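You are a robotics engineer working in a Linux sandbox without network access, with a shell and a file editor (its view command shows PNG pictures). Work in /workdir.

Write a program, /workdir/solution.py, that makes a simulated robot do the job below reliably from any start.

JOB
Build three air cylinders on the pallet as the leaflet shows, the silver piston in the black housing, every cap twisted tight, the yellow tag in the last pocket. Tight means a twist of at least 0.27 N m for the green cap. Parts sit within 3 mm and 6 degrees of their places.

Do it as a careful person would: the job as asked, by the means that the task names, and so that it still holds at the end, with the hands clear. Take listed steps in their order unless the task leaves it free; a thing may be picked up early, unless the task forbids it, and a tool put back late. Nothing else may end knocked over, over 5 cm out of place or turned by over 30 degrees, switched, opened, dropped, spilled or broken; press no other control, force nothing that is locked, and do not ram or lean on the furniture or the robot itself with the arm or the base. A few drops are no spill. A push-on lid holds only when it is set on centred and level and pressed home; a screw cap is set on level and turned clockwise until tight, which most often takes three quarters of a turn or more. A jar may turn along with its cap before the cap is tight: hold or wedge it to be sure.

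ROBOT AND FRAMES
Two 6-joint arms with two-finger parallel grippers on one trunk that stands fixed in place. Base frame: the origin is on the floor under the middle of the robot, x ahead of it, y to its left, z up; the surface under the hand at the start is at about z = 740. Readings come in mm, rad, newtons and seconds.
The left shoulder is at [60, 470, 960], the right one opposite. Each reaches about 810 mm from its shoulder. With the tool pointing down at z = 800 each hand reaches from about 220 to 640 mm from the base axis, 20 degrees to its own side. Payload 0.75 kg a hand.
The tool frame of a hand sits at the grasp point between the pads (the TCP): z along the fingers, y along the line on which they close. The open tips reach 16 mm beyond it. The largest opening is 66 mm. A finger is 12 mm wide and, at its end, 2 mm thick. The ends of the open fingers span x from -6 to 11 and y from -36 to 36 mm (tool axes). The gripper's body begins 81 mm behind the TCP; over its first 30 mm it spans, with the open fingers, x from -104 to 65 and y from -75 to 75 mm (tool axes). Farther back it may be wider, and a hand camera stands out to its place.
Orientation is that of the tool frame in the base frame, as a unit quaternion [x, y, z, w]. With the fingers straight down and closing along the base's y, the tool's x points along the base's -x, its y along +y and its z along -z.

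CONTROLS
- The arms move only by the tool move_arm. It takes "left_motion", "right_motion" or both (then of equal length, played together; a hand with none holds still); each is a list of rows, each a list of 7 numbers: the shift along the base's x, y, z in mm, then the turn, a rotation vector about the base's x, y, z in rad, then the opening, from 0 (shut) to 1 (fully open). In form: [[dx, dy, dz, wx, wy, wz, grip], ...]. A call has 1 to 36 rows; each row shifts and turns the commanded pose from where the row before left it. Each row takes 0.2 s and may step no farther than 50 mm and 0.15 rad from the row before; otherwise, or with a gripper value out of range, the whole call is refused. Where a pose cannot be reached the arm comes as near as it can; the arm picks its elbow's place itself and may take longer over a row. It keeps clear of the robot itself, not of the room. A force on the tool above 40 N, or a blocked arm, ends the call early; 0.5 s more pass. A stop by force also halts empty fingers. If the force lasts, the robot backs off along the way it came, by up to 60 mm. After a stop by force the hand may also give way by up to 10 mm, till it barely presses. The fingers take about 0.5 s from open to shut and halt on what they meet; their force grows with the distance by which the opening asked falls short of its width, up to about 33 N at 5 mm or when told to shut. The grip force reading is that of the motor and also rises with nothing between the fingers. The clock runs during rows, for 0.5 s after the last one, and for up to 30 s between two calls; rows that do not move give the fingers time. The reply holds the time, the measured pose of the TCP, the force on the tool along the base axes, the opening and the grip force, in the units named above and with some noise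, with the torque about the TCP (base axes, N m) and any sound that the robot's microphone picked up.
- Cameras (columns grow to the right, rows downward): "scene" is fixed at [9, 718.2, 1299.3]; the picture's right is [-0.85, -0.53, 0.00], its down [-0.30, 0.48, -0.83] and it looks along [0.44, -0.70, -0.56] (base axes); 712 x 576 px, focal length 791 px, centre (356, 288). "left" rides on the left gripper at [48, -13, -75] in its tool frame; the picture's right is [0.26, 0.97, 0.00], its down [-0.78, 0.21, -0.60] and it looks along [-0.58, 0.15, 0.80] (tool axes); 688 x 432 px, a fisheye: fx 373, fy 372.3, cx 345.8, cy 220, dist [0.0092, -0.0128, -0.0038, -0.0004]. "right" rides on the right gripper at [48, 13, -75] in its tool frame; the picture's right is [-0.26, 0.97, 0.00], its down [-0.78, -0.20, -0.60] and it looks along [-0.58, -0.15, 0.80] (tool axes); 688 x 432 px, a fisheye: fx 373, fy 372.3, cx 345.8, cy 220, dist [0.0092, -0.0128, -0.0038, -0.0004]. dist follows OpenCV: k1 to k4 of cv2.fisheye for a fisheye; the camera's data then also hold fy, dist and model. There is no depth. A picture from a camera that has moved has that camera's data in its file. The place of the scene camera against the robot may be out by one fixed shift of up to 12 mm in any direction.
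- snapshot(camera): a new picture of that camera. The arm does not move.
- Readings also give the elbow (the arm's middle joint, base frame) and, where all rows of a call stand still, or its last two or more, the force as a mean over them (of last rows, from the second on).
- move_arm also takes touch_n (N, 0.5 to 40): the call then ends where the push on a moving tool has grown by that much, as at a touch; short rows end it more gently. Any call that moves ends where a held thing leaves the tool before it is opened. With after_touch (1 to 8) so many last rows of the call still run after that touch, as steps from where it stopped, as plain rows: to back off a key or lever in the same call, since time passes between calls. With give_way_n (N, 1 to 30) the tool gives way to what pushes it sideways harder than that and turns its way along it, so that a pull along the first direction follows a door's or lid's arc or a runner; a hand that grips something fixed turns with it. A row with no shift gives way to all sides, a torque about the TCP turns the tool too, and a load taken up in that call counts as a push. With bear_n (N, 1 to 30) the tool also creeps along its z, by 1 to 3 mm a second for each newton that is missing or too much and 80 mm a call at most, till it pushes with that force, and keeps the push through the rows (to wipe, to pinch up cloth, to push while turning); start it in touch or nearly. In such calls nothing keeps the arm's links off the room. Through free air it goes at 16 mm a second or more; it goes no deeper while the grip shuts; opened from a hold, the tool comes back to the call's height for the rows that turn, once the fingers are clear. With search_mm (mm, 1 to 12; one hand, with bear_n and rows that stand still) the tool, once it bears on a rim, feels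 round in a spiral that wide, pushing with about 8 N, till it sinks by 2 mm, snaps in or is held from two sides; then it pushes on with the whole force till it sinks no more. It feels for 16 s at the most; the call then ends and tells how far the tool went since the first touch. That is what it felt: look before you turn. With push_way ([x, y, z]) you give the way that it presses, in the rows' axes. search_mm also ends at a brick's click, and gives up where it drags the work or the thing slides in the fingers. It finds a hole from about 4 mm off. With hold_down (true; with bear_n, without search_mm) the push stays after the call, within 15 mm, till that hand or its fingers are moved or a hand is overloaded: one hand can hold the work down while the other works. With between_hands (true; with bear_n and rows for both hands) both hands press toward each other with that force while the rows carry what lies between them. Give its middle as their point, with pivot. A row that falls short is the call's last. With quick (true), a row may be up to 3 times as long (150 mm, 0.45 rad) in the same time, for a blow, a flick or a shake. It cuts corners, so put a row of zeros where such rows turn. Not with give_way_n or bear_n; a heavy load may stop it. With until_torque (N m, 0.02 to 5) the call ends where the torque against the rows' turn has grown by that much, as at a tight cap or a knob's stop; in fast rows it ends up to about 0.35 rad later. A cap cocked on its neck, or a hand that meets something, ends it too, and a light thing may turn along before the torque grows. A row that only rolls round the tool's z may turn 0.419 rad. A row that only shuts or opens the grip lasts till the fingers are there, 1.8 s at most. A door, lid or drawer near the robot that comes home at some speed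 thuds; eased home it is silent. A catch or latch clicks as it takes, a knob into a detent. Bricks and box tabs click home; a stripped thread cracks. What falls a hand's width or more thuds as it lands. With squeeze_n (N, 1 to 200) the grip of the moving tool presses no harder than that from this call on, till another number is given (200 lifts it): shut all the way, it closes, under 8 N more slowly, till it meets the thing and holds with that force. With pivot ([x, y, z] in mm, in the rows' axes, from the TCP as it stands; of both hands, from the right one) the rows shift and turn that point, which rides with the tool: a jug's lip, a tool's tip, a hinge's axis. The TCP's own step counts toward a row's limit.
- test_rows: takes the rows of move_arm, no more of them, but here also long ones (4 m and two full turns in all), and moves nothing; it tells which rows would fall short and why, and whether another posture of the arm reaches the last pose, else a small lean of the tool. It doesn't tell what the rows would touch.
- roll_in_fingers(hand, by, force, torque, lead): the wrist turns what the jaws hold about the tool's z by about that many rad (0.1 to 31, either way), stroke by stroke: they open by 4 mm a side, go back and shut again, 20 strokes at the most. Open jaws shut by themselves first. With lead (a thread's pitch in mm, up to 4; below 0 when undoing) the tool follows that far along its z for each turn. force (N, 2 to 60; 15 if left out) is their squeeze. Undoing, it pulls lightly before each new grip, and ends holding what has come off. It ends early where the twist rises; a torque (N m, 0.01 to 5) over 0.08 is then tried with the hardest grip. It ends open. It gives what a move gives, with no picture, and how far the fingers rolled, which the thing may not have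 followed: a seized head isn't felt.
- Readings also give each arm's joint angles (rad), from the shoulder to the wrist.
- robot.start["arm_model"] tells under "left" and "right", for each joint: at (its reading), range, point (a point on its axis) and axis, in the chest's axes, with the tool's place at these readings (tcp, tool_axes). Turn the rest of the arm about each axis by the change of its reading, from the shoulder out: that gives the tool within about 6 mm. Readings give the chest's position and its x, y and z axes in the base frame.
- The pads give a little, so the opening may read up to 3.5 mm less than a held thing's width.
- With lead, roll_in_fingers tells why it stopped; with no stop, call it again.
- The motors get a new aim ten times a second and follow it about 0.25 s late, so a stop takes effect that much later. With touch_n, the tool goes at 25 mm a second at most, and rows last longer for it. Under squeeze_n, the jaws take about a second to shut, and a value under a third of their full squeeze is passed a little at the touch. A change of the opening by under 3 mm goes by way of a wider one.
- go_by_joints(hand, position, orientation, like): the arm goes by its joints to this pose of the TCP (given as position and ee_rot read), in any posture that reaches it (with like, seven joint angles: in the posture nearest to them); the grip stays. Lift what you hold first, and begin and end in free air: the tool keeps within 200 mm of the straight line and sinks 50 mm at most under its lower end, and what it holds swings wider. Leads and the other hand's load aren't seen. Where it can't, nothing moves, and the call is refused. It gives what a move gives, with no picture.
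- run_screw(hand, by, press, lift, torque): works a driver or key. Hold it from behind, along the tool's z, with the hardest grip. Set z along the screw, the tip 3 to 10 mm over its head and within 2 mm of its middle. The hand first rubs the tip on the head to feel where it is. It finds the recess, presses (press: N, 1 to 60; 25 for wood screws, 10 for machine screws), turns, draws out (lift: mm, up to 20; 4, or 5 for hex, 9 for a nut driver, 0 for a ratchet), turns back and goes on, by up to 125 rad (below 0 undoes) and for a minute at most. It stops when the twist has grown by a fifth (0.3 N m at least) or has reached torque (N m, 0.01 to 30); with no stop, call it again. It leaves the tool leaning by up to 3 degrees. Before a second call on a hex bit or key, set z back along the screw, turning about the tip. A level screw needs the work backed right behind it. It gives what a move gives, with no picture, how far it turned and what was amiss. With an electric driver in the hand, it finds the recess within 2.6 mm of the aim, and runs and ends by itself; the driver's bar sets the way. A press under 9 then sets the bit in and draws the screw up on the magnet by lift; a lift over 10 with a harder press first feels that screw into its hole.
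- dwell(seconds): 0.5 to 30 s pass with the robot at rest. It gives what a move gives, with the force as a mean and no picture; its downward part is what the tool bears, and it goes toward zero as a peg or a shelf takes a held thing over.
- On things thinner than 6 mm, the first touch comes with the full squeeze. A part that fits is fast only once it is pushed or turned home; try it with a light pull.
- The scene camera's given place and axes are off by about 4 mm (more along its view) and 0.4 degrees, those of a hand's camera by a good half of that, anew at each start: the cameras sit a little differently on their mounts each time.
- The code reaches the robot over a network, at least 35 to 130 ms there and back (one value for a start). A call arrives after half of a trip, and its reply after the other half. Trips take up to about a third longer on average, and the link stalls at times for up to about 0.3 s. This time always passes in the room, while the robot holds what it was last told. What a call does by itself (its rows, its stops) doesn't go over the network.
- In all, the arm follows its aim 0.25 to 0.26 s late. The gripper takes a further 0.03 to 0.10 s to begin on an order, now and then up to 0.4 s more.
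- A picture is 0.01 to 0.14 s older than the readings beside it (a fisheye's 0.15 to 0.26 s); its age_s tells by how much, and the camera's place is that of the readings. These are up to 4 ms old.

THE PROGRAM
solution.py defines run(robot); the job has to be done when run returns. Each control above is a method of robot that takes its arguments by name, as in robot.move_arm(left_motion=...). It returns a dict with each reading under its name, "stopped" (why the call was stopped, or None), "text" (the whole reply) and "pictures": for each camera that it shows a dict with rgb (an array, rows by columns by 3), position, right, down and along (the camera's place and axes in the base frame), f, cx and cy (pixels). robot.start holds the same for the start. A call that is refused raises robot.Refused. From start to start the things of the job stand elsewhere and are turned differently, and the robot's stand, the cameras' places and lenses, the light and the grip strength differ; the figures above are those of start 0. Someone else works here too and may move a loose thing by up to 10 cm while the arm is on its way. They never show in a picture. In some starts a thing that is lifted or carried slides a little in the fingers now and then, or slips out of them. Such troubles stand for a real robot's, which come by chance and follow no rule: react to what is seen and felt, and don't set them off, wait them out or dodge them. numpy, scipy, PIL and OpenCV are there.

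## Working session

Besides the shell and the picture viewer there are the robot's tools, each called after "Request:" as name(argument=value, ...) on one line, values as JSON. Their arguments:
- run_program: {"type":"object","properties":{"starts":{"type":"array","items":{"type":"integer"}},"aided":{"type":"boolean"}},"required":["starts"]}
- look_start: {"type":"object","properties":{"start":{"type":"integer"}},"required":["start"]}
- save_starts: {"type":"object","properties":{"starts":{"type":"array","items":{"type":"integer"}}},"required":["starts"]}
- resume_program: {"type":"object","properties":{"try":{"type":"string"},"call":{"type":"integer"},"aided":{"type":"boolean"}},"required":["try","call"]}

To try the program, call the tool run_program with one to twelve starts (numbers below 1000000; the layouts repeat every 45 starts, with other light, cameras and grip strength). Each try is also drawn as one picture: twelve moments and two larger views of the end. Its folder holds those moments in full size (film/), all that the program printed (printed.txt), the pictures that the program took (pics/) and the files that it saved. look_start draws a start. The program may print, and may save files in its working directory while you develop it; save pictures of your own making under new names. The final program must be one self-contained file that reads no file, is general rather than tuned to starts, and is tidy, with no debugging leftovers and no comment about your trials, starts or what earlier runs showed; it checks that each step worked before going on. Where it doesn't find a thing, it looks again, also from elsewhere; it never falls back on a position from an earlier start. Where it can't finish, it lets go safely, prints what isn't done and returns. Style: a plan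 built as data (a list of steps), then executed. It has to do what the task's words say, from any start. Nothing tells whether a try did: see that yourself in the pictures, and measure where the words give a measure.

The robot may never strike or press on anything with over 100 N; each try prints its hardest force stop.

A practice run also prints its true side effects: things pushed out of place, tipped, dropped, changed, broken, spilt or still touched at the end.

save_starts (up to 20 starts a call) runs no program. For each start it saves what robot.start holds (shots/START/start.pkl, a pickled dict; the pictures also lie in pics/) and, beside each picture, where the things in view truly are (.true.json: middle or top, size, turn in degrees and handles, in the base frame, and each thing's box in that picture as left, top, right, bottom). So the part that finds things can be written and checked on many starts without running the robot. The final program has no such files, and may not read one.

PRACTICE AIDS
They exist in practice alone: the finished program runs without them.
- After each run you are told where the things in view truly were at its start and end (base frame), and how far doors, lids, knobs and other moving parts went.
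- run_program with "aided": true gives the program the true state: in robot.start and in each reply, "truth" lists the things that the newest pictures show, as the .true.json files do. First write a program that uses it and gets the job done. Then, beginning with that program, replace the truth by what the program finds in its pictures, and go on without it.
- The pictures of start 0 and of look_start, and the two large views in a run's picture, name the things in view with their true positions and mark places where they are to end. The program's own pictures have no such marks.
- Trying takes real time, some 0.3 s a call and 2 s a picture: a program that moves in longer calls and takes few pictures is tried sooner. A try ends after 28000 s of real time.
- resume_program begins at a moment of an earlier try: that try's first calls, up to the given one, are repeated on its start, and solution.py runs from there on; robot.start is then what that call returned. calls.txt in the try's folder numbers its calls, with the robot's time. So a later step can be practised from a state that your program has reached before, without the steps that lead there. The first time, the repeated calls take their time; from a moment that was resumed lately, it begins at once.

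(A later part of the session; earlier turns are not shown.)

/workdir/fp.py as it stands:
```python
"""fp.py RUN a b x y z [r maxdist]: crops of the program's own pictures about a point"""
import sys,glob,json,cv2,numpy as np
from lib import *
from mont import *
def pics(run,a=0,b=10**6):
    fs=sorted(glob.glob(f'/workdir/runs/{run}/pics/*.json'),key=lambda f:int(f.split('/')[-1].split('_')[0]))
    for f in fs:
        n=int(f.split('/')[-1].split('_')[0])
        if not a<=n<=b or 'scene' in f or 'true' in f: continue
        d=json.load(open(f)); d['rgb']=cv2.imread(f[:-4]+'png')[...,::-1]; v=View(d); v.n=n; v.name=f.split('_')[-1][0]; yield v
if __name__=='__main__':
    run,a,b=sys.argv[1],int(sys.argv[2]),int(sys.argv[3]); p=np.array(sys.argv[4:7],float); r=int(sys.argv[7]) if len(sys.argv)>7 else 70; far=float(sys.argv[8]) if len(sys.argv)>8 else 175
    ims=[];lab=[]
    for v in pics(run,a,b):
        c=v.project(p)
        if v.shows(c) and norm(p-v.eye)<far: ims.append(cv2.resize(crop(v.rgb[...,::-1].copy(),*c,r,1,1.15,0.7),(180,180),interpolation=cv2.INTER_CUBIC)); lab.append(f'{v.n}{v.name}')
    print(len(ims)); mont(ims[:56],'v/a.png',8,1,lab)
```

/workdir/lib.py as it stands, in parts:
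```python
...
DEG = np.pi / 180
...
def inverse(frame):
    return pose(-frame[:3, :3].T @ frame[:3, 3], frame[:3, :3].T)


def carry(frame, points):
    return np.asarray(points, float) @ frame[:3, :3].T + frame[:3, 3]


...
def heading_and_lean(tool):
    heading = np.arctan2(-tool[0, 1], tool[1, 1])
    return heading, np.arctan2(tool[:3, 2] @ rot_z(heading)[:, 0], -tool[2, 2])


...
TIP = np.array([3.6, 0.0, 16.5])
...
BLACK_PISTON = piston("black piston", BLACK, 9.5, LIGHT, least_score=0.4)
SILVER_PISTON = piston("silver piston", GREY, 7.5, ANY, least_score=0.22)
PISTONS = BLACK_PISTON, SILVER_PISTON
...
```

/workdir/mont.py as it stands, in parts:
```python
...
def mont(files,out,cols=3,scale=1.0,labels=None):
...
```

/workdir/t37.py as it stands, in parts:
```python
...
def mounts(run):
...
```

View /workdir/v/a.png

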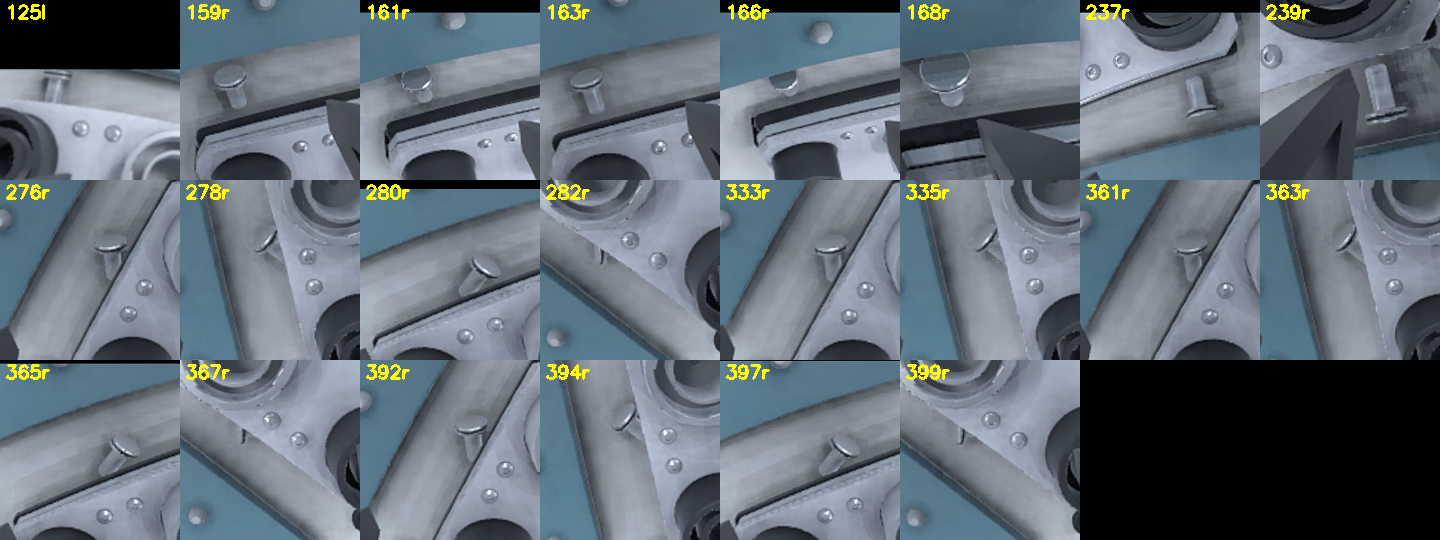

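```bash
cd /workdir && for r in 043_start43 038_start43 045_start4 045_start5; do echo "== $r"; sed -n '/===== fit the silver piston/,/RESULT/p' runs/$r/log.txt | grep -E "plan|sight|refine|pick error|shut|SETBACK|set down|GAVE|^  silver piston" | sed 's/silver piston/sp/g' | cut -c1-130 | head -15; done
cat > t52.py <<'E'
from t37 import *
run='054_start1033'
M=mounts(run)
V=[v for v in pics(run,159,240) if v.n in(159,161,163,166,168,237,239)]
for v in V:
    nominal,mount,arm=M[v.name]; read=v.camera@inverse(nominal); print(v.n,carry(read,TIP),np.array(heading_and_lean(read))/DEG)
mont([v.rgb[...,::-1] for v in V[3:]],'v/a.png',2,1,[v.n for v in V[3:]])
E
python t52.py; ls runs/054_start1033/pics | grep png | sed 's/.png//;s/_right/r/;s/_left/l/' | sort -n | tr '\n' ' ' | cut -c150-900
```

```text
== 043_start43
129 plan sp 33.8 right [ 90.  10. -30.  10.] [267. -42. 740.]
 sight sp 0.43 [463.41 -86.52 745.74] [-0.81  0.    0.  ] 102 sp [463, -86, 746] y134.0 t102
  refine 63 94 [ 0.25 -0.35 -0.   -0.22 -0.02 -0.85] [463.82 -86.88 745.7 ]
  refine 63 92 [ 0.09  0.36  0.02  1.91 -0.05 -0.54] [464.01 -86.45 746.06]
137  pick error [0.66 0.46 0.51] opening 31.7
138  shut 14.0 [ 5.99  0.01 10.45]
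143  set down [-0.26  1.69 -0.91] tilt 101 [-3.3 -8.1  4.5]
148 plan sp 13.5 right [151.93  40.   -60.   -40.  ] [267. -42. 740.]
 sight sp 0.52 [266.31 -38.82 745.74] [-0.81  3.25  0.  ] 102 sp [263, -39, 746] y15.0 t102
  refine 80 122 [-0.17 -0.33  0.02  0.08  0.04  2.2 ] [266.33 -38.8  745.75]
  refine 62 95 [-0.55  0.13  0.02 -1.63 -3.03 -0.42] [265.85 -38.79 746.39]
155  pick error [ 0.91 -0.44 -0.43] opening 27.8
156  shut 6.2 [-9.1  -0.06 22.18]
161  set down [1.44 1.67 1.97] tilt 18 [-4.4 -6.6  8.9]
166 plan sp 1.2 right [-60. -10. 180. -10.] None
== 038_start43
128 plan sp 29.6 right [ 90.  10. -60.  10.] [ 474. -195.  740.]
 sight sp 0.34 (array([462.89, -87.33, 745.74]), array([ 0.  , -0.81,  0.  ]), 102) sp [463, -86, 746] y134.0 t102
  refine 61 94 [-0.07  0.14  0.01 -1.03  0.01  0.56] [462.72 -87.24 745.56]
  refine 63 90 [-0.22  0.28  0.   -0.17 -0.    0.  ] [462.5  -86.96 745.53]
135  pick error [ 0.47 -0.22  0.68] opening 32.5
136  shut 14.1 [ 4.65 -0.04 10.28]
141  set down [ 0.    0.79 -0.06] tilt 103 [-7.7 -5.9  7.5]
146 plan sp 13.6 right [120.94  40.   -90.   -40.  ] [ 474. -195.  740.]
 sight sp 0.53 (array([ 474.81, -193.38,  745.74]), array([ 0.81,  1.62, -0.05]), 102) sp [475, -192, 746] y-18.0 t102
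  refine 89 122 [0.22 0.18 0.03 0.85 0.47 1.96] [ 475.32 -192.97  745.59]
  refine 58 109 [-0.79  0.88  0.11 -1.31 -0.84  0.41] [ 474.62 -192.11  745.98]
152  pick error [-0.02 -0.07  1.31] opening 27.9
153  shut 6.3 [-7.44 -0.02 22.46]
158  set down [2.01 0.31 0.27] tilt 21 [-8.6 -3.7  8.6]
163 plan sp 1.2 right [-90. -10. 180. -10.] None
== 045_start4
125 plan sp 15.8 right [ 90.  50. -60. -40.] [294.  93. 740.]
 sight sp 0.41 [475.64 -45.48 743.  ] [2.18 8.77 0.  ] 118 sp [473, -59, 746] y173.0 t102
  refine 20 34 [ 0.52 -0.16 -0.    0.05 -0.03 -0.17] [476.19 -45.64 743.01]
128 plan sp 27.3 right [74.82 10.   90.   10.  ] [294.  93. 740.]
 sight sp 0.43 [473.75 -57.02 745.74] [ -2.44 -11.38   2.73] 102 sp [473, -59, 746] y173.0 t102
  refine 64 106 [ 0.57  0.43  0.01 -1.4   0.19 -4.11] [473.57 -56.61 746.01]
130 plan sp 14.7 right [ 85.84  50.   -60.   -40.  ] [294.  93. 740.]
 sight sp 0.38 [472.76 -47.06 743.  ] [-0.81  9.55 -3.01] 118 sp [473, -59, 746] y173.0 t102
  refine 18 34 [ 0.18  1.33  0.03 -0.05 -0.03 -0.37] [473.01 -45.74 743.02]
  refine 13 34 [-0.18  0.78  0.04  0.23 -0.04 -0.54] [472.92 -44.93 743.1 ]
137  pick error [ 0.19  0.38 -0.61] opening 23.7
138  shut 14.1 [ 8.28 -0.03  6.24]
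  sp [472.47 -56.94 745.74] tilt 102 0.33
164 SETBACK no sp could be taken where one had been seen
164 plan sp 13.3 right [-90. -40. 120.  40.] [294.  93. 740.]
== 045_start5
131 plan sp 13.6 right [-90. -40. 120.  50.] [285.  48. 740.]
 sight sp 0.49 [ 422.67 -209.72  745.74] [0.81 4.06 0.  ] 102 sp [412, -216, 746] y174.0 t102
  refine 72 106 [-0.21  0.16  0.01 -1.01 -0.13  3.14] [ 423.03 -209.59  745.93]
  refine 65 94 [ 0.27 -1.34 -0.02  0.86  0.05 -0.08] [ 423.28 -210.89  745.76]
137  pick error [1.67 0.15 1.98] opening 29.3
138  shut 6.4 [13.92  0.03 23.13]
143  set down [-0.19  3.34  3.72] tilt 12 [-6.4 -9.2 11.1]
148 plan sp 1.7 right [-0. 10. 45. 10.] None
 sight sp 0.38 [285.29  50.75 750.5 ] [-0.81  4.88 -0.  ] 0 sp [280, 51, 750] y93.0 t0
  refine 53 82 [-0.1  -0.07 -0.02  0.01 -0.03  0.  ] [285.19  50.67 750.48]
  refine 46 90 [ 0.54  0.36 -0.01 -0.   -0.01 -0.  ] [285.72  51.03 750.48]
154  pick error [ 0.48  0.03 -1.93] opening 20.2
155  shut 6.6 [ 7.42 -0.   28.2 ]
left 1.0 [ 0.29 -0.96 -2.18]
right 1.0 [-2.4  -2.28  0.34]
159 [ 463.07 -104.87  806.19] [89.71  8.37]
161 [ 459.64 -122.91  808.9 ] [89.43 28.5 ]
163 [463.01 -94.32 807.97] [89.22 -1.07]
166 [ 457.2  -141.39  807.93] [89.41 38.18]
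168 [464.04 -79.13 759.23] [95.79 29.25]
237 [ 462.34 -107.18  808.94] [-90.14 -18.67]
239 [467.54 -75.37 761.07] [-89.87 -20.26]
 129r 131r 139r 156r 159r 161r 163r 166r 168r 187r 189r 191r 193r 195r 198l 201l 203l 205l 207l 210l 213r 215r 217r 219r 221r 225l 227l 229l 231l 233l 237r 239r 252r 254r 256r 258r 260r 264l 266l 268l 270l 272l 276r 278r 280r 282r 284r 286r 289r 291r 293r 296l 298l 300l 302l 304l 307l 310r 312r 314r 316r 318r 321l 323l 325l 328l 330l 333r 335r 338r 340r 342r 344r 346r 349l 351l 353l 355l 357l 361r 363r 365r 367r 369r 371r 373r 375r 377r 381l 383l 385l 387l 389l 392r 394r 397r 399r 401r 403r 405r 407r 409r 412l 414l 416l 418l 420l 
```

View /workdir/v/a.png

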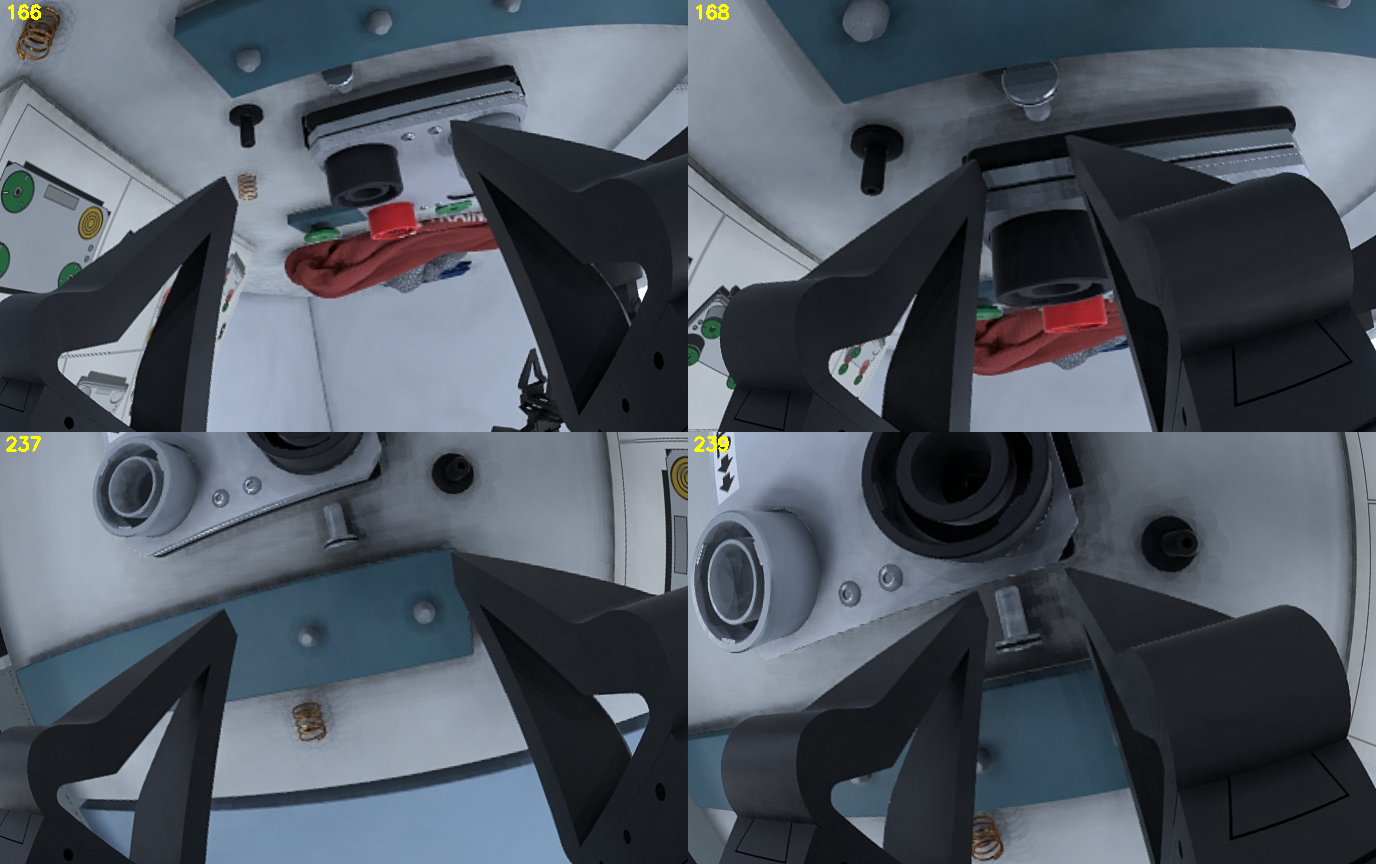

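```bash
cd /workdir; cmp solution.py final_v3.py && echo same; wc -l solution.py; ls src; wc -l src/*; ls
```

```text
same
2420 solution.py
a_geometry.py
b_view.py
c_arm.py
d_pallet.py
e_parts.py
f_room.py
g_survey.py
h_bench.py
i_planner.py
j_handling.py
k_twist.py
l_job.py
   118 src/a_geometry.py
   232 src/b_view.py
   273 src/c_arm.py
   181 src/d_pallet.py
   310 src/e_parts.py
    56 src/f_room.py
    84 src/g_survey.py
   375 src/h_bench.py
   239 src/i_planner.py
   260 src/j_handling.py
   177 src/k_twist.py
   160 src/l_job.py
  2465 total
__pycache__
build.sh
dev.py
ds.py
e.py
exp.py
exp10.py
exp14.py
exp16.py
exp17.py
exp24.py
exp25.py
exp26.py
exp28.py
exp34.py
exp37.py
exp39.py
exp39_keep.py
exp41.py
exp42.py
exp47.py
exp49.py
exp52.py
final_v1.py
final_v2.py
final_v3.py
fp.py
head71.py
lay.py
lg.sh
lib.py
lib_old.py
mont.py
odd.py
off.py
old
pair.py
pair2.py
pair3.py
pair4.py
pair5.py
pics
pist.pkl
replay.py
rp.py
runs
shapefit.py
shots
show.py
solution.py
sp.py
src
src_bak44
src_bak45
src_bak47
src_bak53
src_old1
src_old2
src_old3
src_old4
src_old5
src_old6
st.py
start0
stiff.py
sub.py
t.py
t10.py
t11.py
t12.py
t13.py
t14.py
t15.py
t16.py
t17.py
t18.py
t19.py
t2.py
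t20.py
t21.py
t22.py
t23.py
t24.py
t25.py
t26.py
t27.py
t28.py
t29.py
t3.py
t30.py
t31.py
t32.py
t33.py
t34.py
t35.py
t36.py
t37.py
t38.py
t39.py
t4.py
t48.py
t49.py
t5.py
t50.py
t51.py
t52.py
t6.py
t7.py
t8.py
t9.py
tickets
top.py
truth.py
tw.py
v
variants.json
```

```bash
cd /workdir; cat src/e_parts.py
```

```text
# ---------------------------------------------------------------------------- the parts
# A part's frame has its origin in the middle of its foot and its z along its axis.

RADIUS, HOUSING_HEIGHT, TUBE_HEIGHT, CAP_HEIGHT, CAP_PLATE = 19.9, 25.0, 23.0, 8.0, 3.6
TUBE_RADIUS, CYLINDER_HEIGHT, THIRD = 12.35, 28.8, 120 * DEG
PROUD = 4.0  # how much higher a cap stands on the housing's rim than in its seat
ON_SIDE, UPTURNED, OVERHANG = 90 * DEG, 180 * DEG, 16 * DEG
IN_GAP = TABLE - 18  # where the rod of a piston ends that hangs by its head in a gap of the table
UNLIKELY = 0.88  # the weight of a posture that has to fit clearly better than the others to be believed
CLEAR_MARKS = 0.3
COIL_RADIUS, COIL_PITCH, WIRE_RADIUS = 6.75, 3.9, 0.62
REDDISH, GREENISH = Colour(red=(0.6, 9)), Colour(red=(-9, -0.22), blue=(-9, -0.1))
YELLOWISH, BRONZED = Colour(red=(-0.1, 0.35), blue=(-9, -0.6)), Colour(red=(0.08, 0.9), blue=(-1.6, -0.06))
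BLACK, GREY = Colour(red=(-0.45, 0.2), light=(0, 0.33)), Colour((-0.28, 0.05), (-0.08, 0.26), (0.3, 9))
TEAL = Colour((-0.7, -0.3), (0.04, 0.35), (0.3, 0.8))


def housing_outline(eye, bore, shine, contrast):
    """The rim's inner edge, the tube's top and, if it stands out, the silhouette."""
    edges = [circle(16.9, HOUSING_HEIGHT, shine), circle(TUBE_RADIUS, TUBE_HEIGHT, -shine, count=36),
             circle(bore, TUBE_HEIGHT, shine, count=36)] if eye[2] > HOUSING_HEIGHT + 0.4 * norm(eye[:2]) else []
    return np.concatenate(edges + [drum(eye, RADIUS, 0, HOUSING_HEIGHT, contrast, 60 if contrast.any() else 30)])


def piston_outline(eye, radius, contrast):
    """The silhouette; on a piston that hardly stands out, also the seal, the rod's end and its hole."""
    head, rod = drum(eye, radius, 0, 3, contrast, 30), drum(eye, 3.6, 3, 21, contrast, 16)
    if contrast.any():
        return np.concatenate([head[~crosses(eye, head, 4.1, 3, 21)], rod[~crosses(eye, rod, radius + 0.5, 0, 3)]])
    if eye[2] < 3:
        rod = rod[~crosses(eye, rod, radius + 0.5, 0, 3)]
    else:
        head = head[~crosses(eye, head, 4.1, 3, 21)]
    seal = np.concatenate([circle(radius, 0.8, LIGHT, count=70), circle(radius, 2.2, LIGHT, count=70)])
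    faces = seal[:, 2] @ unit(eye) > 0.45
    seal[:, 2] = np.sign(seal[:, 0, 2:] - 1.5) * UP
    return np.concatenate([head, rod, seal[faces]] + [circle(1.5, 21, LIGHT, count=24)] * int(unit(eye)[2] > 0.5))


@functools.lru_cache(None)
def spring_wire():
    """Points of the wire, and its direction there: four turns between two closed ends."""
    turns = np.linspace(-1, 5, 270)
    wire = np.stack([COIL_RADIUS * np.cos(2 * np.pi * turns), COIL_RADIUS * np.sin(2 * np.pi * turns),
                     0.7 + COIL_PITCH * np.clip(turns, 0, 4)], 1)
    return wire, unit(np.gradient(wire, axis=0))


def spring_outline(eye):
    """The edges of the wire where no other turn covers them, or the silhouette from where it is too fine to see."""
    if norm(eye) > 195:
        return drum(eye, 7.2, 0.5, 16.5, -BRONZE, 30)
    whole = spring_wire()[0]
    wire, along = (rows[::2] for rows in spring_wire())
    across = unit(np.cross(along, eye - wire))
    edges = np.concatenate([np.stack([wire + WIRE_RADIUS * side * across, along, side * across, 0 * wire - BRONZE], 1)
                            for side in (1, -1)])
    nearest = (unit(edges[:, 0] + 0.5 * edges[:, 2] - eye) @ unit(whole - eye).T).max(1)
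    return edges[np.arccos(np.minimum(nearest, 1)) * norm(eye - whole.mean(0)) > WIRE_RADIUS + 0.35]


def cap_outline(eye, top=CAP_HEIGHT):
    return drum(eye, RADIUS - 0.1, top - CAP_PLATE, top, -GREEN, 72)


def cylinder_outline(eye):
    """The cap's silhouette, or that of the whole if it is seen from the side."""
    if eye[2] > HOUSING_HEIGHT + 0.4 * norm(eye[:2]):
        return cap_outline(eye, CYLINDER_HEIGHT)
    return drum(eye, RADIUS, 0, CYLINDER_HEIGHT, ANY, 60)


def cylinder_skin(eye):
    """The cap's top, or the near side of its rim if it is seen from the side."""
    if eye[2] > HOUSING_HEIGHT + 0.8 * norm(eye[:2]):
        return np.r_[ring(9, CYLINDER_HEIGHT, 8), ring(17, CYLINDER_HEIGHT - 1.5)]
    rim = ring(RADIUS, CYLINDER_HEIGHT - CAP_PLATE / 2, 40)
    return rim[unit(rim[:, :2]) @ unit(eye[:2]) > 0.5]


def tag_outline(eye):
    rings = [circle(radius + 0.65 * side, 18, side * YELLOW, count=24) for radius in (9.7, 13.7) for side in (1, -1)]
    return np.concatenate([drum(eye, RADIUS, 0, 18, -YELLOW, 60)] + rings * int(eye[2] > 40))


def ring(radius, height, count=16):
    return circle(radius, height, ANY, count=count)[:, 0]


@dataclass(frozen=True, eq=False)
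class Kind:
    """A kind of part."""
    name: str
    colour: Colour
    skin: object  # the points at which it shows that colour, or what gives them for a place of the eye
    outline: callable
    profile: tuple  # radius and height of the rims on which it can rest
    grip_depth: float  # how far under its top the tips take it
    mouth: float = 0.0  # how high over the pallet its foot is as it enters its place,
    seat: float = -POCKET_DEPTH  # and once it is in
    drop: float = 0.0  # how far above its seat the fingers have to let it go
    tilts: tuple = (0.0,)  # at which it may be found,
    fallen: tuple = ()  # and further ones after a fall
    reversible: bool = False  # it may stand on either end
    rights_itself: float = 30 * DEG  # from up to this tilt
    lying_grips: tuple = ()  # how it is taken unless it stands: how far from its foot, how wide and how far askew
    phases: int = 1  # in how many turns about its axis it looks different
    least_score: float = 0.4
    crown: np.ndarray = None  # the points that still show once it is inside a housing

    @property
    def height(self):
        return self.profile[-1][1]

    @property
    def radius(self):
        return max(radius for radius, _ in self.profile)

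    @property
    def width(self):
        return 2 * self.profile[-1][0]

    @property
    def rims(self):
        return np.concatenate([ring(radius, height) for radius, height in self.profile])

    def middle(self, frame):
        return carry(frame, UP * self.height / 2)

    def depth_under(self, axes):
        """How far the part reaches below its origin when it is turned this way."""
        return max(radius * norm(axes[2, :2]) - height * axes[2, 2] for radius, height in self.profile)

    def resting(self, axes, place, level):
        """The part's frame when it rests on the level with its middle over the place."""
        return pose([*(place[:2] - axes[:2, 2] * self.height / 2), level + self.depth_under(axes)], axes)

    def off_upright(self, axes):
        return min(tilt_of(axes), np.pi - tilt_of(axes)) if self.reversible else tilt_of(axes)

    def settled(self, frame, level):
        """The frame in which the part comes to rest when it is let go in this one and tips over its lowest point."""
        if self.reversible and tilt_of(frame) > ON_SIDE:
            frame = frame @ pose(UP * self.height, rot_y(np.pi))
        tips = min((tilt - tilt_of(frame) for tilt in self.tilts + self.fallen), key=abs)
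        tipping = turn(tips * unit(np.cross(UP, frame[:3, 2])))
        pivot = min(carry(frame, self.rims), key=lambda point: point[2])
        return self.resting(tipping @ frame[:3, :3], pivot + tipping @ (self.middle(frame) - pivot), level)

    @property
    def spins(self):
        return [rot_z(2 * np.pi * k / self.phases) for k in range(self.phases)]

    def postures(self, place, level, tilts, spins=None):
        """The frames in which it may rest there at these tilts. A piston's rod may also hang over an edge."""
        frames, headings = [], np.arange(0, 180 if self.reversible else 360, 15) * DEG
        for tilt, spin in itertools.product([UPTURNED] if level == IN_GAP else tilts, self.spins[:spins]):
            for heading in headings if 0 < tilt < UPTURNED else [0]:
                frames.append(self.resting(rot_z(heading) @ rot_y(tilt) @ spin, place, level))
                if ON_SIDE < tilt < UPTURNED:
                    frames.append(frames[-1] @ pose([0, 0, 0], rot_y(OVERHANG)))
        return frames


def housing(name, colour, bore, shine, contrast):
    outline = functools.partial(housing_outline, bore=bore, shine=shine, contrast=contrast)
    return Kind(name, colour, ring(18.4, 24), outline, ((RADIUS, 0), (RADIUS, HOUSING_HEIGHT)), grip_depth=11,
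                fallen=(ON_SIDE, UPTURNED), lying_grips=((14, 2 * RADIUS, 0),))


def piston(name, colour, radius, contrast, least_score):
    outline = functools.partial(piston_outline, radius=radius, contrast=contrast)
    return Kind(name, colour, np.r_[ring(radius - 2, 3, 8), ring(1, 10, 4), ring(1, 16, 4)], outline,
                ((radius, 0), (radius, 3), (3.6, 21)), grip_depth=7, mouth=19, seat=-1, drop=10,
                tilts=(0, ON_SIDE + np.arctan2(radius - 3.6, 18)), least_score=least_score, crown=ring(2.4, 21),
                lying_grips=((13.5, 7.2, 0), (1.5, 2 * radius, 0), (10.5, 21.5, 90 * DEG)))


RED_HOUSING = housing("red housing", REDDISH, 10.5, np.array([1.0, 0, 0]), -RED)
BLACK_HOUSING = housing("black housing", BLACK, 8.5, LIGHT, LIGHT)
SILVER_HOUSING = housing("silver housing", GREY, 10.5, LIGHT, ANY)
BLACK_PISTON = piston("black piston", BLACK, 9.5, LIGHT, least_score=0.4)
SILVER_PISTON = piston("silver piston", GREY, 7.5, ANY, least_score=0.22)
PISTONS = BLACK_PISTON, SILVER_PISTON
SPRING = Kind("spring", BRONZED, spring_wire()[0][::9], spring_outline, ((7.5, 0), (7.5, 17)), grip_depth=6,
              mouth=20, seat=2.5, drop=10, tilts=(0, ON_SIDE), reversible=True, rights_itself=21 * DEG,
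              lying_grips=((8.5, 15, 0), (8.5, 17, 90 * DEG)), phases=6, least_score=0.1, crown=ring(COIL_RADIUS, 16.4))
CAP = Kind("green cap", GREENISH, ring(9, CAP_HEIGHT), cap_outline,
           ((16.4, 0), (RADIUS, CAP_HEIGHT - CAP_PLATE), (RADIUS, CAP_HEIGHT)), grip_depth=3.8, mouth=21, seat=16.8,
           fallen=(UPTURNED,), rights_itself=82 * DEG, lying_grips=((6.5, 2 * RADIUS, 0),))
TAG = Kind("yellow tag", YELLOWISH, ring(17, 18), tag_outline, ((RADIUS, 0), (RADIUS, 18)), grip_depth=8,
           fallen=(ON_SIDE,), lying_grips=((12, 2 * RADIUS, 0),), least_score=0.25)
CYLINDER = Kind("cylinder", GREENISH, cylinder_skin, cylinder_outline, ((RADIUS, 0), (RADIUS, CYLINDER_HEIGHT)),
                grip_depth=19, fallen=(ON_SIDE,), rights_itself=42 * DEG, lying_grips=((15, 2 * RADIUS, 0),))
POCKET = Kind("pocket", Colour(), ring(10, 0), lambda eye: circle(POCKET_RADIUS, 0, LIGHT, count=80),
              ((POCKET_RADIUS, 0),), grip_depth=0, seat=0)


@dataclass(eq=False)
class Part:
    kind: Kind
    frame: np.ndarray
    level: float
    score: float = 1.0

    @property
    def middle(self):
        return self.kind.middle(self.frame)

    @property
    def upright(self):
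        return tilt_of(self.frame) < 30 * DEG

    @property
    def lying(self):
        return 30 * DEG < tilt_of(self.frame) < UPTURNED - 30 * DEG

    @property
    def overhangs(self):
        """Whether it reaches down past the edge of what bears it."""
        return carry(self.frame, self.kind.rims)[:, 2].min() < max(self.level, TABLE) - 2.5 and not self.upright

    @property
    def believed(self):
        return self.score > self.kind.least_score

    def odds(self, frame):
        """Seen along its axis, a piston looks the same standing and lying, so what was seen before counts."""
        return UNLIKELY if self.kind in PISTONS and replace(self, frame=frame).upright != self.upright else 1.0


def refit(view, kind, frame, shift, lift, tilt, reaches=(4, 3, 2.5)):
    """Fits the part's outline near this frame, from which it may be off by about so much."""
    covariance, axis = spread(shift, shift, lift, tilt, tilt, 0.12 * norm(frame[:2, 2]) + 0.001), frame[:3, 2]
    covariance[3:, 3:] += np.outer(axis, axis) * 0.4 ** 2 * (kind.phases > 1)
    return fit_outline([view], kind.outline, frame, covariance, reaches)


def turn_of_marks(view, frame, radius, height, half_width):
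    """The yaw, up to a third of a turn, of three light marks on this circle of the frame, and how clear they are."""
    angles = np.arange(360) * DEG
    centre = carry(frame, UP * height)
    outward = np.stack([np.cos(angles), np.sin(angles)], 1)
    pixels = view.project(centre + radius * np.c_[outward, -outward @ frame[:2, 2]])
    light, shown = np.log(sample(view.colour, pixels)[:, 0] + 0.05), 1.0 * view.shows(pixels)

    def mean_about(half):
        total, count = (ndimage.uniform_filter1d(row, 2 * half + 1, mode="wrap") for row in (light * shown, shown))
        return total / np.maximum(count, 1e-3)

    clear = (shown * (mean_about(half_width) - mean_about(3 * half_width))).reshape(3, 120).sum(0)
    return angles[np.argmax(clear)], clear.max()


def green_all_round(view, frame, height):
    """Whether the cap at this height over the frame lacks its white marks, as one that is upside down does."""
    pixels = view.project(carry(frame, ring(14.5, height, 360)))
    red, green, _ = sample(view.colour, pixels).T + 0.02
    tints = np.log(red / green)[view.shows(pixels)]
    return len(tints) > 200 and np.sum(tints > 0.5 * np.median(tints)) < 5


def covers_tube(view, kind, frame):
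    """Whether the piston or spring shows over the tube of the housing in this frame, as one that is not down does."""
    radii = (11.5, 12.5, 13.5) if kind is SPRING else [(kind.radius + 1 + TUBE_RADIUS) / 2]
    pixels = view.project(carry(frame, np.concatenate([ring(radius, TUBE_HEIGHT, 60) for radius in radii])))
    colours = sample(view.colour, pixels)
    stands_out = norm(np.log((colours + 0.02) / (np.median(colours, 0) + 0.02))) > 0.8
    return np.mean(kind.colour.covers(colours) & view.shows(pixels) & (stands_out | (kind is SPRING))) > 0.045


def best_frame(views, kind, frames, reach, odds=lambda frame: 1.0):
    """Of these frames, each shifted by up to reach mm, the one that the views bear out best, and its score."""
    step = max(reach / 16, 1.2 / max(view.pixels_per_mm(frames[0][:3, 3]) for view in views))
    ticks = step * np.arange(-np.ceil(reach / step), np.ceil(reach / step) + 1)
    shifts = np.array([(x, y, 0) for x in ticks for y in ticks])
    best = -1.0, frames[0]
    for frame in frames:
        total, weight = 0, 0.3
        for view in views:
            scores, share = outline_scores(view, kind.outline, frame, shifts)
            skin = carry(frame, kind.skin(carry(inverse(frame), view.eye)) if callable(kind.skin) else kind.skin)
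            pixels = view.project(skin[view.sees(skin)]) + view.drift(frame[:3, 3], shifts)
            if pixels.size:
                scores *= np.minimum(kind.colour.covers(sample(view.colour, pixels)).mean(1) / 0.8, 1)
            if len(views) > 1:
                scores = cv2.blur(cv2.dilate(scores.reshape(len(ticks), -1), np.ones((4, 4))), (2, 2)).ravel()
            total, weight = total + scores * share ** 2, weight + share ** 2
        score = odds(frame) * total.max() / weight
        if score > best[0]:
            best = score, shifted(frame, shifts[np.argmax(total)])
    return best


def locate(view, kind, frame, reach, lift, tilt, heights=(0,)):
    """Seeks the part within reach of this frame, at these heights over it. Returns its fit."""
    frames = [shifted(frame, height * UP) @ pose([0, 0, 0], spin) for height in heights for spin in kind.spins]
    score, found = best_frame([view], kind, frames, reach)
    return refit(view, kind, found if score > 0.1 else frame, 1.0, lift, tilt, (6, 4, 3, 2.5))


def locate_capped(view, frame, reach):
    """The cylinder's frame, shifted to where the view shows the middle of its cap, which may be proud and cocked."""
    foot = UP * (CYLINDER_HEIGHT - CAP_HEIGHT)
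    fit = locate(view, CAP, frame @ pose(foot), reach, 2.0, 0.08, (0, PROUD / 2, PROUD))
    dev.log('  capped', fit.matched, fit.shown, twist_between(frame @ pose(foot), fit.frame) * [1, 1, 1, 57, 57, 57], dev.theta(fit.frame[:3, 3]))  #DBG
    plate = UP * (CAP_HEIGHT - CAP_PLATE / 2)
    return replace(fit, frame=shifted(frame, carry(fit.frame, plate) - carry(frame, foot + plate)))
```

```bash
cd /workdir; cat src/j_handling.py
```

```text
# ---------------------------------------------------------------------------- handling a part

# Where a part is tried, from the middle of its place as that is seen.
SEARCH = [np.zeros(3)] * 2 + [1.1 * rot_z(k * 144 * DEG)[:, 0] for k in range(5)]


def with_marks(view, frame):
    """A cap's frame, turned so that its x points at one of its marks."""
    yaw, clear = turn_of_marks(view, frame, 15, CAP_HEIGHT, 4)
    dev.log('  marks %.0f %.2f' % (yaw / DEG, clear))  #DBG
    return frame @ pose([0, 0, 0], rot_z(yaw - yaw_of(frame))) if clear > CLEAR_MARKS else frame


def without(view, kind, frame):
    """The view with what this part covers marked as hidden."""
    view = copy.copy(view)
    view.hide(carry(frame, kind.rims), 4)
    return view


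@dataclass
class Load:
    """A part in a hand, with its frame in the tool's."""
    arm: Arm
    part: Part
    held: np.ndarray
    width: float

    @property
    def frame(self):
        return self.arm.tool @ self.held

    def upright_at(self, foot, tool, yaw=None):
        """The pose, turned much like this one, at which the part stands upright with its foot there."""
        axes = turn(np.cross(tool[:3, :3] @ self.held[:3, 2], UP)) @ tool[:3, :3]
        if yaw is not None:
            axes = rot_z(wrap(yaw - yaw_of(axes @ self.held[:3, :3]), THIRD)) @ axes
        return pose(foot - axes @ self.held[:3, 3], axes)

    @property
    def is_held(self):
        return self.width - 3.5 < self.arm.opening < self.width + 2

    def feel(self):
        if not self.is_held:
            raise Setback(f"the {self.arm.name} hand does not hold the {self.part.kind.name}")

    def see(self, view):
        """Corrects where the part sits in the fingers. It has slid down in them if it then fits the view far better."""
        self.feel()
        kind, frame = self.part.kind, self.frame
        dev.keep('held', view, kind=kind.name, frame=frame)  #DBG
        lift, margin = (0.2, 0.2) if kind.drop else (1.0, 0.1)
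        fits = [locate(view, kind, shifted(frame, -slide * UP), 5, lift, 0.025) for slide in (0, 3, 6, 9, 12)
                if slide < kind.grip_depth + 2]
        fit = max(fits, key=lambda fit: fit.share + margin * (fit is fits[0]))
        dev.log('  held' if fit is fits[0] else '  SLID', kind.name, fit.matched, fit.shown, twist_between(self.held, inverse(self.arm.tool) @ fit.frame) * [1, 1, 1, 57, 57, 57], (inverse(self.arm.tool) @ fit.frame)[:3, 3])  #DBG
        self.held = inverse(self.arm.tool) @ (with_marks(view, fit.frame) if kind is CAP else fit.frame)


class Handler:
    """Takes parts up, sets them down and puts them into their places."""

    def __init__(self, bench):
        self.bench = bench
        self.load = self.tried = None  # what is held, and the grasp that was tried last

    def sight(self, view, part):
        """Finds the part in a close view, near where it is thought to be. Returns whether it is there.

        A cap that shows no marks is upside down. Which end of a fallen housing is which does not show from above.
        """
        kind, places, reach = part.kind, [part.middle], 13
        dev.keep('sight', view, kind=kind.name, frame=part.frame, level=part.level)  #DBG
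        if kind is SPRING:
            places, reach = likely_places([view], kind, part.level, norm(MAP - part.middle[:2]) < 18, 2), 4
        usual = [frame for place in places for frame in kind.postures(place, part.level, kind.tilts)]
        fallen = kind.postures(part.middle, part.level, kind.fallen) if kind is CAP or not part.upright else []
        fallen = [frame for frame in fallen if kind is CYLINDER or frame[:2, 2] @ part.frame[:2, 2] > -0.5]
        for frames in filter(None, (usual, fallen)):
            score, frame = best_frame([view], kind, frames, reach, part.odds)
            dev.log(' sight', kind.name, '%.2f' % score, kind.middle(frame), kind.middle(frame) - part.middle, round(tilt_of(frame) / DEG), dev.near(part.middle))  #DBG
            if score > kind.least_score:
                part.frame, part.score = frame, max(part.score, score)
                if self.refine(view, part, 2.0) and not (kind.colour is GREENISH and part.upright
                                                         and green_all_round(view, part.frame, kind.height)):
                    return True
        return False

    @staticmethod
    def refine(view, part, doubt):
        """Fits the part's frame to the view and returns whether it fits. A part that has fallen may stand askew."""
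        if part.kind is CYLINDER and part.upright:
            fit = locate_capped(view, part.frame, 2 * doubt)
        else:
            fit = refit(view, part.kind, part.frame, doubt, 0.2 if part.kind.drop else doubt,
                        0.003 if part.upright else 0.04, (6, 4, 3, 2.5))
            if fit.share < 0.6 and part.upright and not part.kind.drop:
                askew = refit(view, part.kind, part.frame, 3, 3, 0.12, (10, 6, 4, 3, 2.5))
                fit = askew if askew.share > max(fit.share + 0.3, 0.65) else fit
                dev.log('  ASKEW' if fit is askew else '  not askew', askew.matched, askew.shown, round(tilt_of(askew.frame) / DEG))  #DBG
        dev.log('  refine', fit.matched, fit.shown, twist_between(part.frame, fit.frame) * [1, 1, 1, 57, 57, 57], part.kind.middle(fit.frame))  #DBG
        part.frame = with_marks(view, fit.frame) if part.kind is CAP else fit.frame
        return fit.share > 0.35

    def approach(self, planner, direct):
        """Brings a hand over the part and looks, till what it sees bears a move out. None if it finds no such move."""
        move, part = planner.next_move(direct), planner.part
        overheads = self.bench.overheads(part.middle)
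        for _ in range(4):
            if move.pick:
                arm, lookout = move.pick.arm, backed_off(move.pick.tool)
                dev.log(dev.n(), 'plan', part.kind.name, '%.1f' % move.cost, move.pick.arm.name, np.array(heading_and_lean(move.pick.tool) + heading_and_lean(move.put.tool)) / DEG, move.spot)  #DBG
            elif overheads:
                arm, lookout = overheads.pop(0)
                dev.log(dev.n(), 'no plan', part.kind.name)  #DBG
            else:
                break
            self.tried = move.pick
            arm.want_opening(MAX_OPENING)
            self.bench.travel(arm, lookout)
            if not self.sight(self.bench.look(arm), part):
                return None
            move = planner.next_move(direct)
            if move.pick and move.pick.arm is arm and norm(twist_between(lookout, move.pick.tool)[3:]) < 18 * DEG:
                return move
            planner.inertia *= 3
        return None

    def pick(self, part, grasp):
        """Takes the part and lifts it a little. Returns whether the fingers have found it."""
        self.tried, arm, seen = grasp, grasp.arm, part.middle
        arm.want_opening(grasp.opening)
        arm.move(arm.hover(grasp.tool, grasp.entry + 8), step=15, rest=1)
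        if not self.refine(self.bench.look(arm), part, 1.0):
            raise Setback(f"the {part.kind.name} is no longer under the hand")
        point = pinch_point(grasp.lean)
        target = carry(grasp.tool, point) + part.middle - seen
        arm.line_up(point, target, 0.7)
        to_its_bed = part.lying or part.level == IN_GAP
        path = arm.sink(point, target[2] - 3.5 * to_its_bed)
        arm.drive(arm.course(path), path[-1])
        arm.relax()
        dev.log(dev.n(), ' pick error', carry(arm.tool, point) - target, 'opening %.1f' % arm.opening)  #DBG
        if not to_its_bed and abs(carry(arm.tool, point) - target)[2] > (1.3 if part.kind is CAP else 2.5):
            arm.line_up(point, target, 1.0, by=ELBOW, tries=4)
            arm.relax()
            dev.log(dev.n(), ' pick error', carry(arm.tool, point) - target)  #DBG
            if (carry(arm.tool, point) - target)[2] > part.kind.grip_depth / 2:
                self.let_go(arm, grasp.opening)
                raise Setback(f"the fingers do not get far enough down beside the {part.kind.name}")
        arm.set_opening(0)
        held = inverse(arm.tool) @ part.frame
        held[1, 3] -= part.kind.middle(held)[1]
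        dev.log(dev.n(), ' shut %.1f' % arm.opening, held[:3, 3])  #DBG
        self.load = Load(arm, part, held, grasp.width)
        if not self.load.is_held:
            self.let_go(arm, grasp.opening)
            return False
        self.bench.loose.remove(part)
        arm.move(shifted(arm.tool, 14 * UP), step=5, trust=0)
        return True

    def let_go(self, arm, opening):
        """Opens the fingers and draws them back to where the camera sees the part.

        Tips that cannot open are in a bore, which they would lift, so they are eased out of it first.
        """
        self.load = None
        arm.relax()
        arm.set_opening(opening)
        for _ in range(3):
            if arm.opening < opening - 3:
                dev.log(dev.n(), ' BLOCKED', arm.opening, opening)  #DBG
                arm.set_opening(arm.opening - 3.5)
                arm.move(shifted(arm.tool, 4 * UP), step=2)
                arm.set_opening(opening)
        tool = arm.tool
        arm.move(shifted(tool, 16 * UP), step=6)
        arm.move(backed_off(tool, 35))
        arm.set_opening(MAX_OPENING)

    def set_down(self, put, spot):
        self.tried, load, kind = put, self.load, self.load.part.kind
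        self.bench.travel(load.arm, backed_off(put.tool))
        load.see(self.bench.look(load.arm))
        axes = put.tool[:3, :3] @ load.held[:3, :3]
        tool = kind.resting(axes, spot, TABLE) @ inverse(load.held)
        load.arm.move(shifted(tool, 8 * UP), step=15)
        load.arm.move(shifted(tool, -3 * UP), step=3, trust=0)
        dev.log(dev.n(), ' set down', twist_between(tool, load.arm.tool)[:3], 'tilt %.0f' % (tilt_of(load.frame) / DEG), load.arm.force)  #DBG
        load.part.frame, load.part.level = kind.settled(tool @ load.held, TABLE), TABLE
        self.bench.loose.append(load.part)
        self.let_go(load.arm, min(2 * kind.radius + GAP + 4, MAX_OPENING))

    def insert(self, put, pocket):
        """Lowers the load into its place and lets go; where it sticks, tries again round about."""
        self.tried, load, arm, kind = put, self.load, self.load.arm, self.load.part.kind
        yaw = self.bench.gaps(pocket) if kind is CAP else None
        mouth = self.bench.pocket(pocket) + UP * kind.mouth
        for attempt, aside in enumerate(SEARCH):
            lookout = load.upright_at(mouth, put.tool, yaw) @ pose([-10 - 8 * (kind is CAP), 0, -42])
            if attempt:
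                arm.move(shifted(arm.tool, 12 * UP), lookout, step=10, rest=1)
                self.bench.calibration.loosen_pallet(1.5, 0.7 * DEG)
            else:
                self.bench.travel(arm, lookout)
            view = self.bench.look(arm)
            bare = without(view, kind, load.frame)
            mouth = self.bench.see_pocket(bare, pocket) + UP * kind.mouth
            view.camera = bare.camera
            load.see(view)
            aside = aside + dev.offset(kind, pocket)  #DBG
            if self.push_in(load.upright_at(mouth + aside, put.tool, yaw), mouth + aside):
                return self.let_go(arm, put.opening)
        raise Setback(f"the {kind.name} does not go in")

    def nudge(self, grasp, part, pocket):
        """Shuts the fingers loosely about the housing's axis, so that a part stuck there is centred and falls in."""
        arm, point = grasp.arm, pinch_point(grasp.lean)
        self.bench.travel(arm, backed_off(grasp.tool, 40))
        view = self.bench.look(arm)
        view.hide(carry(part.frame, np.r_[ring(10, 0), ring(12, part.kind.height)]))
        target = np.r_[self.bench.see_pocket(view, pocket)[:2], NUDGE_HEIGHT]
        arm.want_opening(2 * RADIUS)
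        arm.move(arm.hover(shifted(grasp.tool, target - carry(grasp.tool, point)), part.kind.height + 4), step=15)
        arm.line_up(point, target, 0.5)
        path = arm.sink(point, target[2])
        arm.drive(arm.course(path), path[-1])
        arm.relax()
        arm.set_opening(grasp.width + 0.7)
        dev.log(dev.n(), ' nudged', carry(arm.tool, point) - target, arm.opening, arm.name, np.array(heading_and_lean(grasp.tool)) / DEG)  #DBG
        self.let_go(arm, 2 * RADIUS)

    def push_in(self, tool, mouth):
        """Takes the load's foot to the mouth and down from there. Returns whether it may be let go.

        A piston or spring that catches on the edge of the bore slides in once it is free, and a cap is seated later.
        """
        load, arm, kind, foot = self.load, self.load.arm, self.load.part.kind, self.load.held[:3, 3]
        arm.move(arm.hover(tool, 8), step=10)
        arm.line_up(foot, mouth + 0.8 * UP, 0.4)
        dev.log('  lined', (lambda q: arm.place_of(q, foot) - mouth)(arm.sink(foot, mouth[2])[-1]))  #DBG
        path = arm.sink(foot, mouth[2] - (2.5 if kind is CAP else 4), step=3)
        arm.drive(arm.course(path), path[-1], trust=0)
        dev.log('  sunk', load.frame[:3, 3] - mouth, arm.force, 'lean %.0f' % (heading_and_lean(tool)[1] / DEG))  #DBG
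        load.feel()
        depth = mouth[2] - load.frame[2, 3]
        if kind.drop and depth > 2.5:
            rim = mouth[2] - kind.mouth + RIM - PALLET_TOP
            further = np.clip(lowest_tip(arm.tool) - rim - 2.5, 0, 9 - depth)
            arm.move(shifted(arm.tool, -further * UP), step=2.5, trust=0)
        if kind.mouth:
            return True
        if -2 < depth < POCKET_DEPTH - 0.5:
            arm.move(shifted(arm.tool, mouth - load.frame[:3, 3] - UP * (POCKET_DEPTH + 2.5)), step=2.5, trust=0)
        dev.log(dev.n(), ' pushed', kind.name, load.frame[:3, 3] - mouth, arm.force)  #DBG
        return mouth[2] - load.frame[2, 3] > 2.4
```

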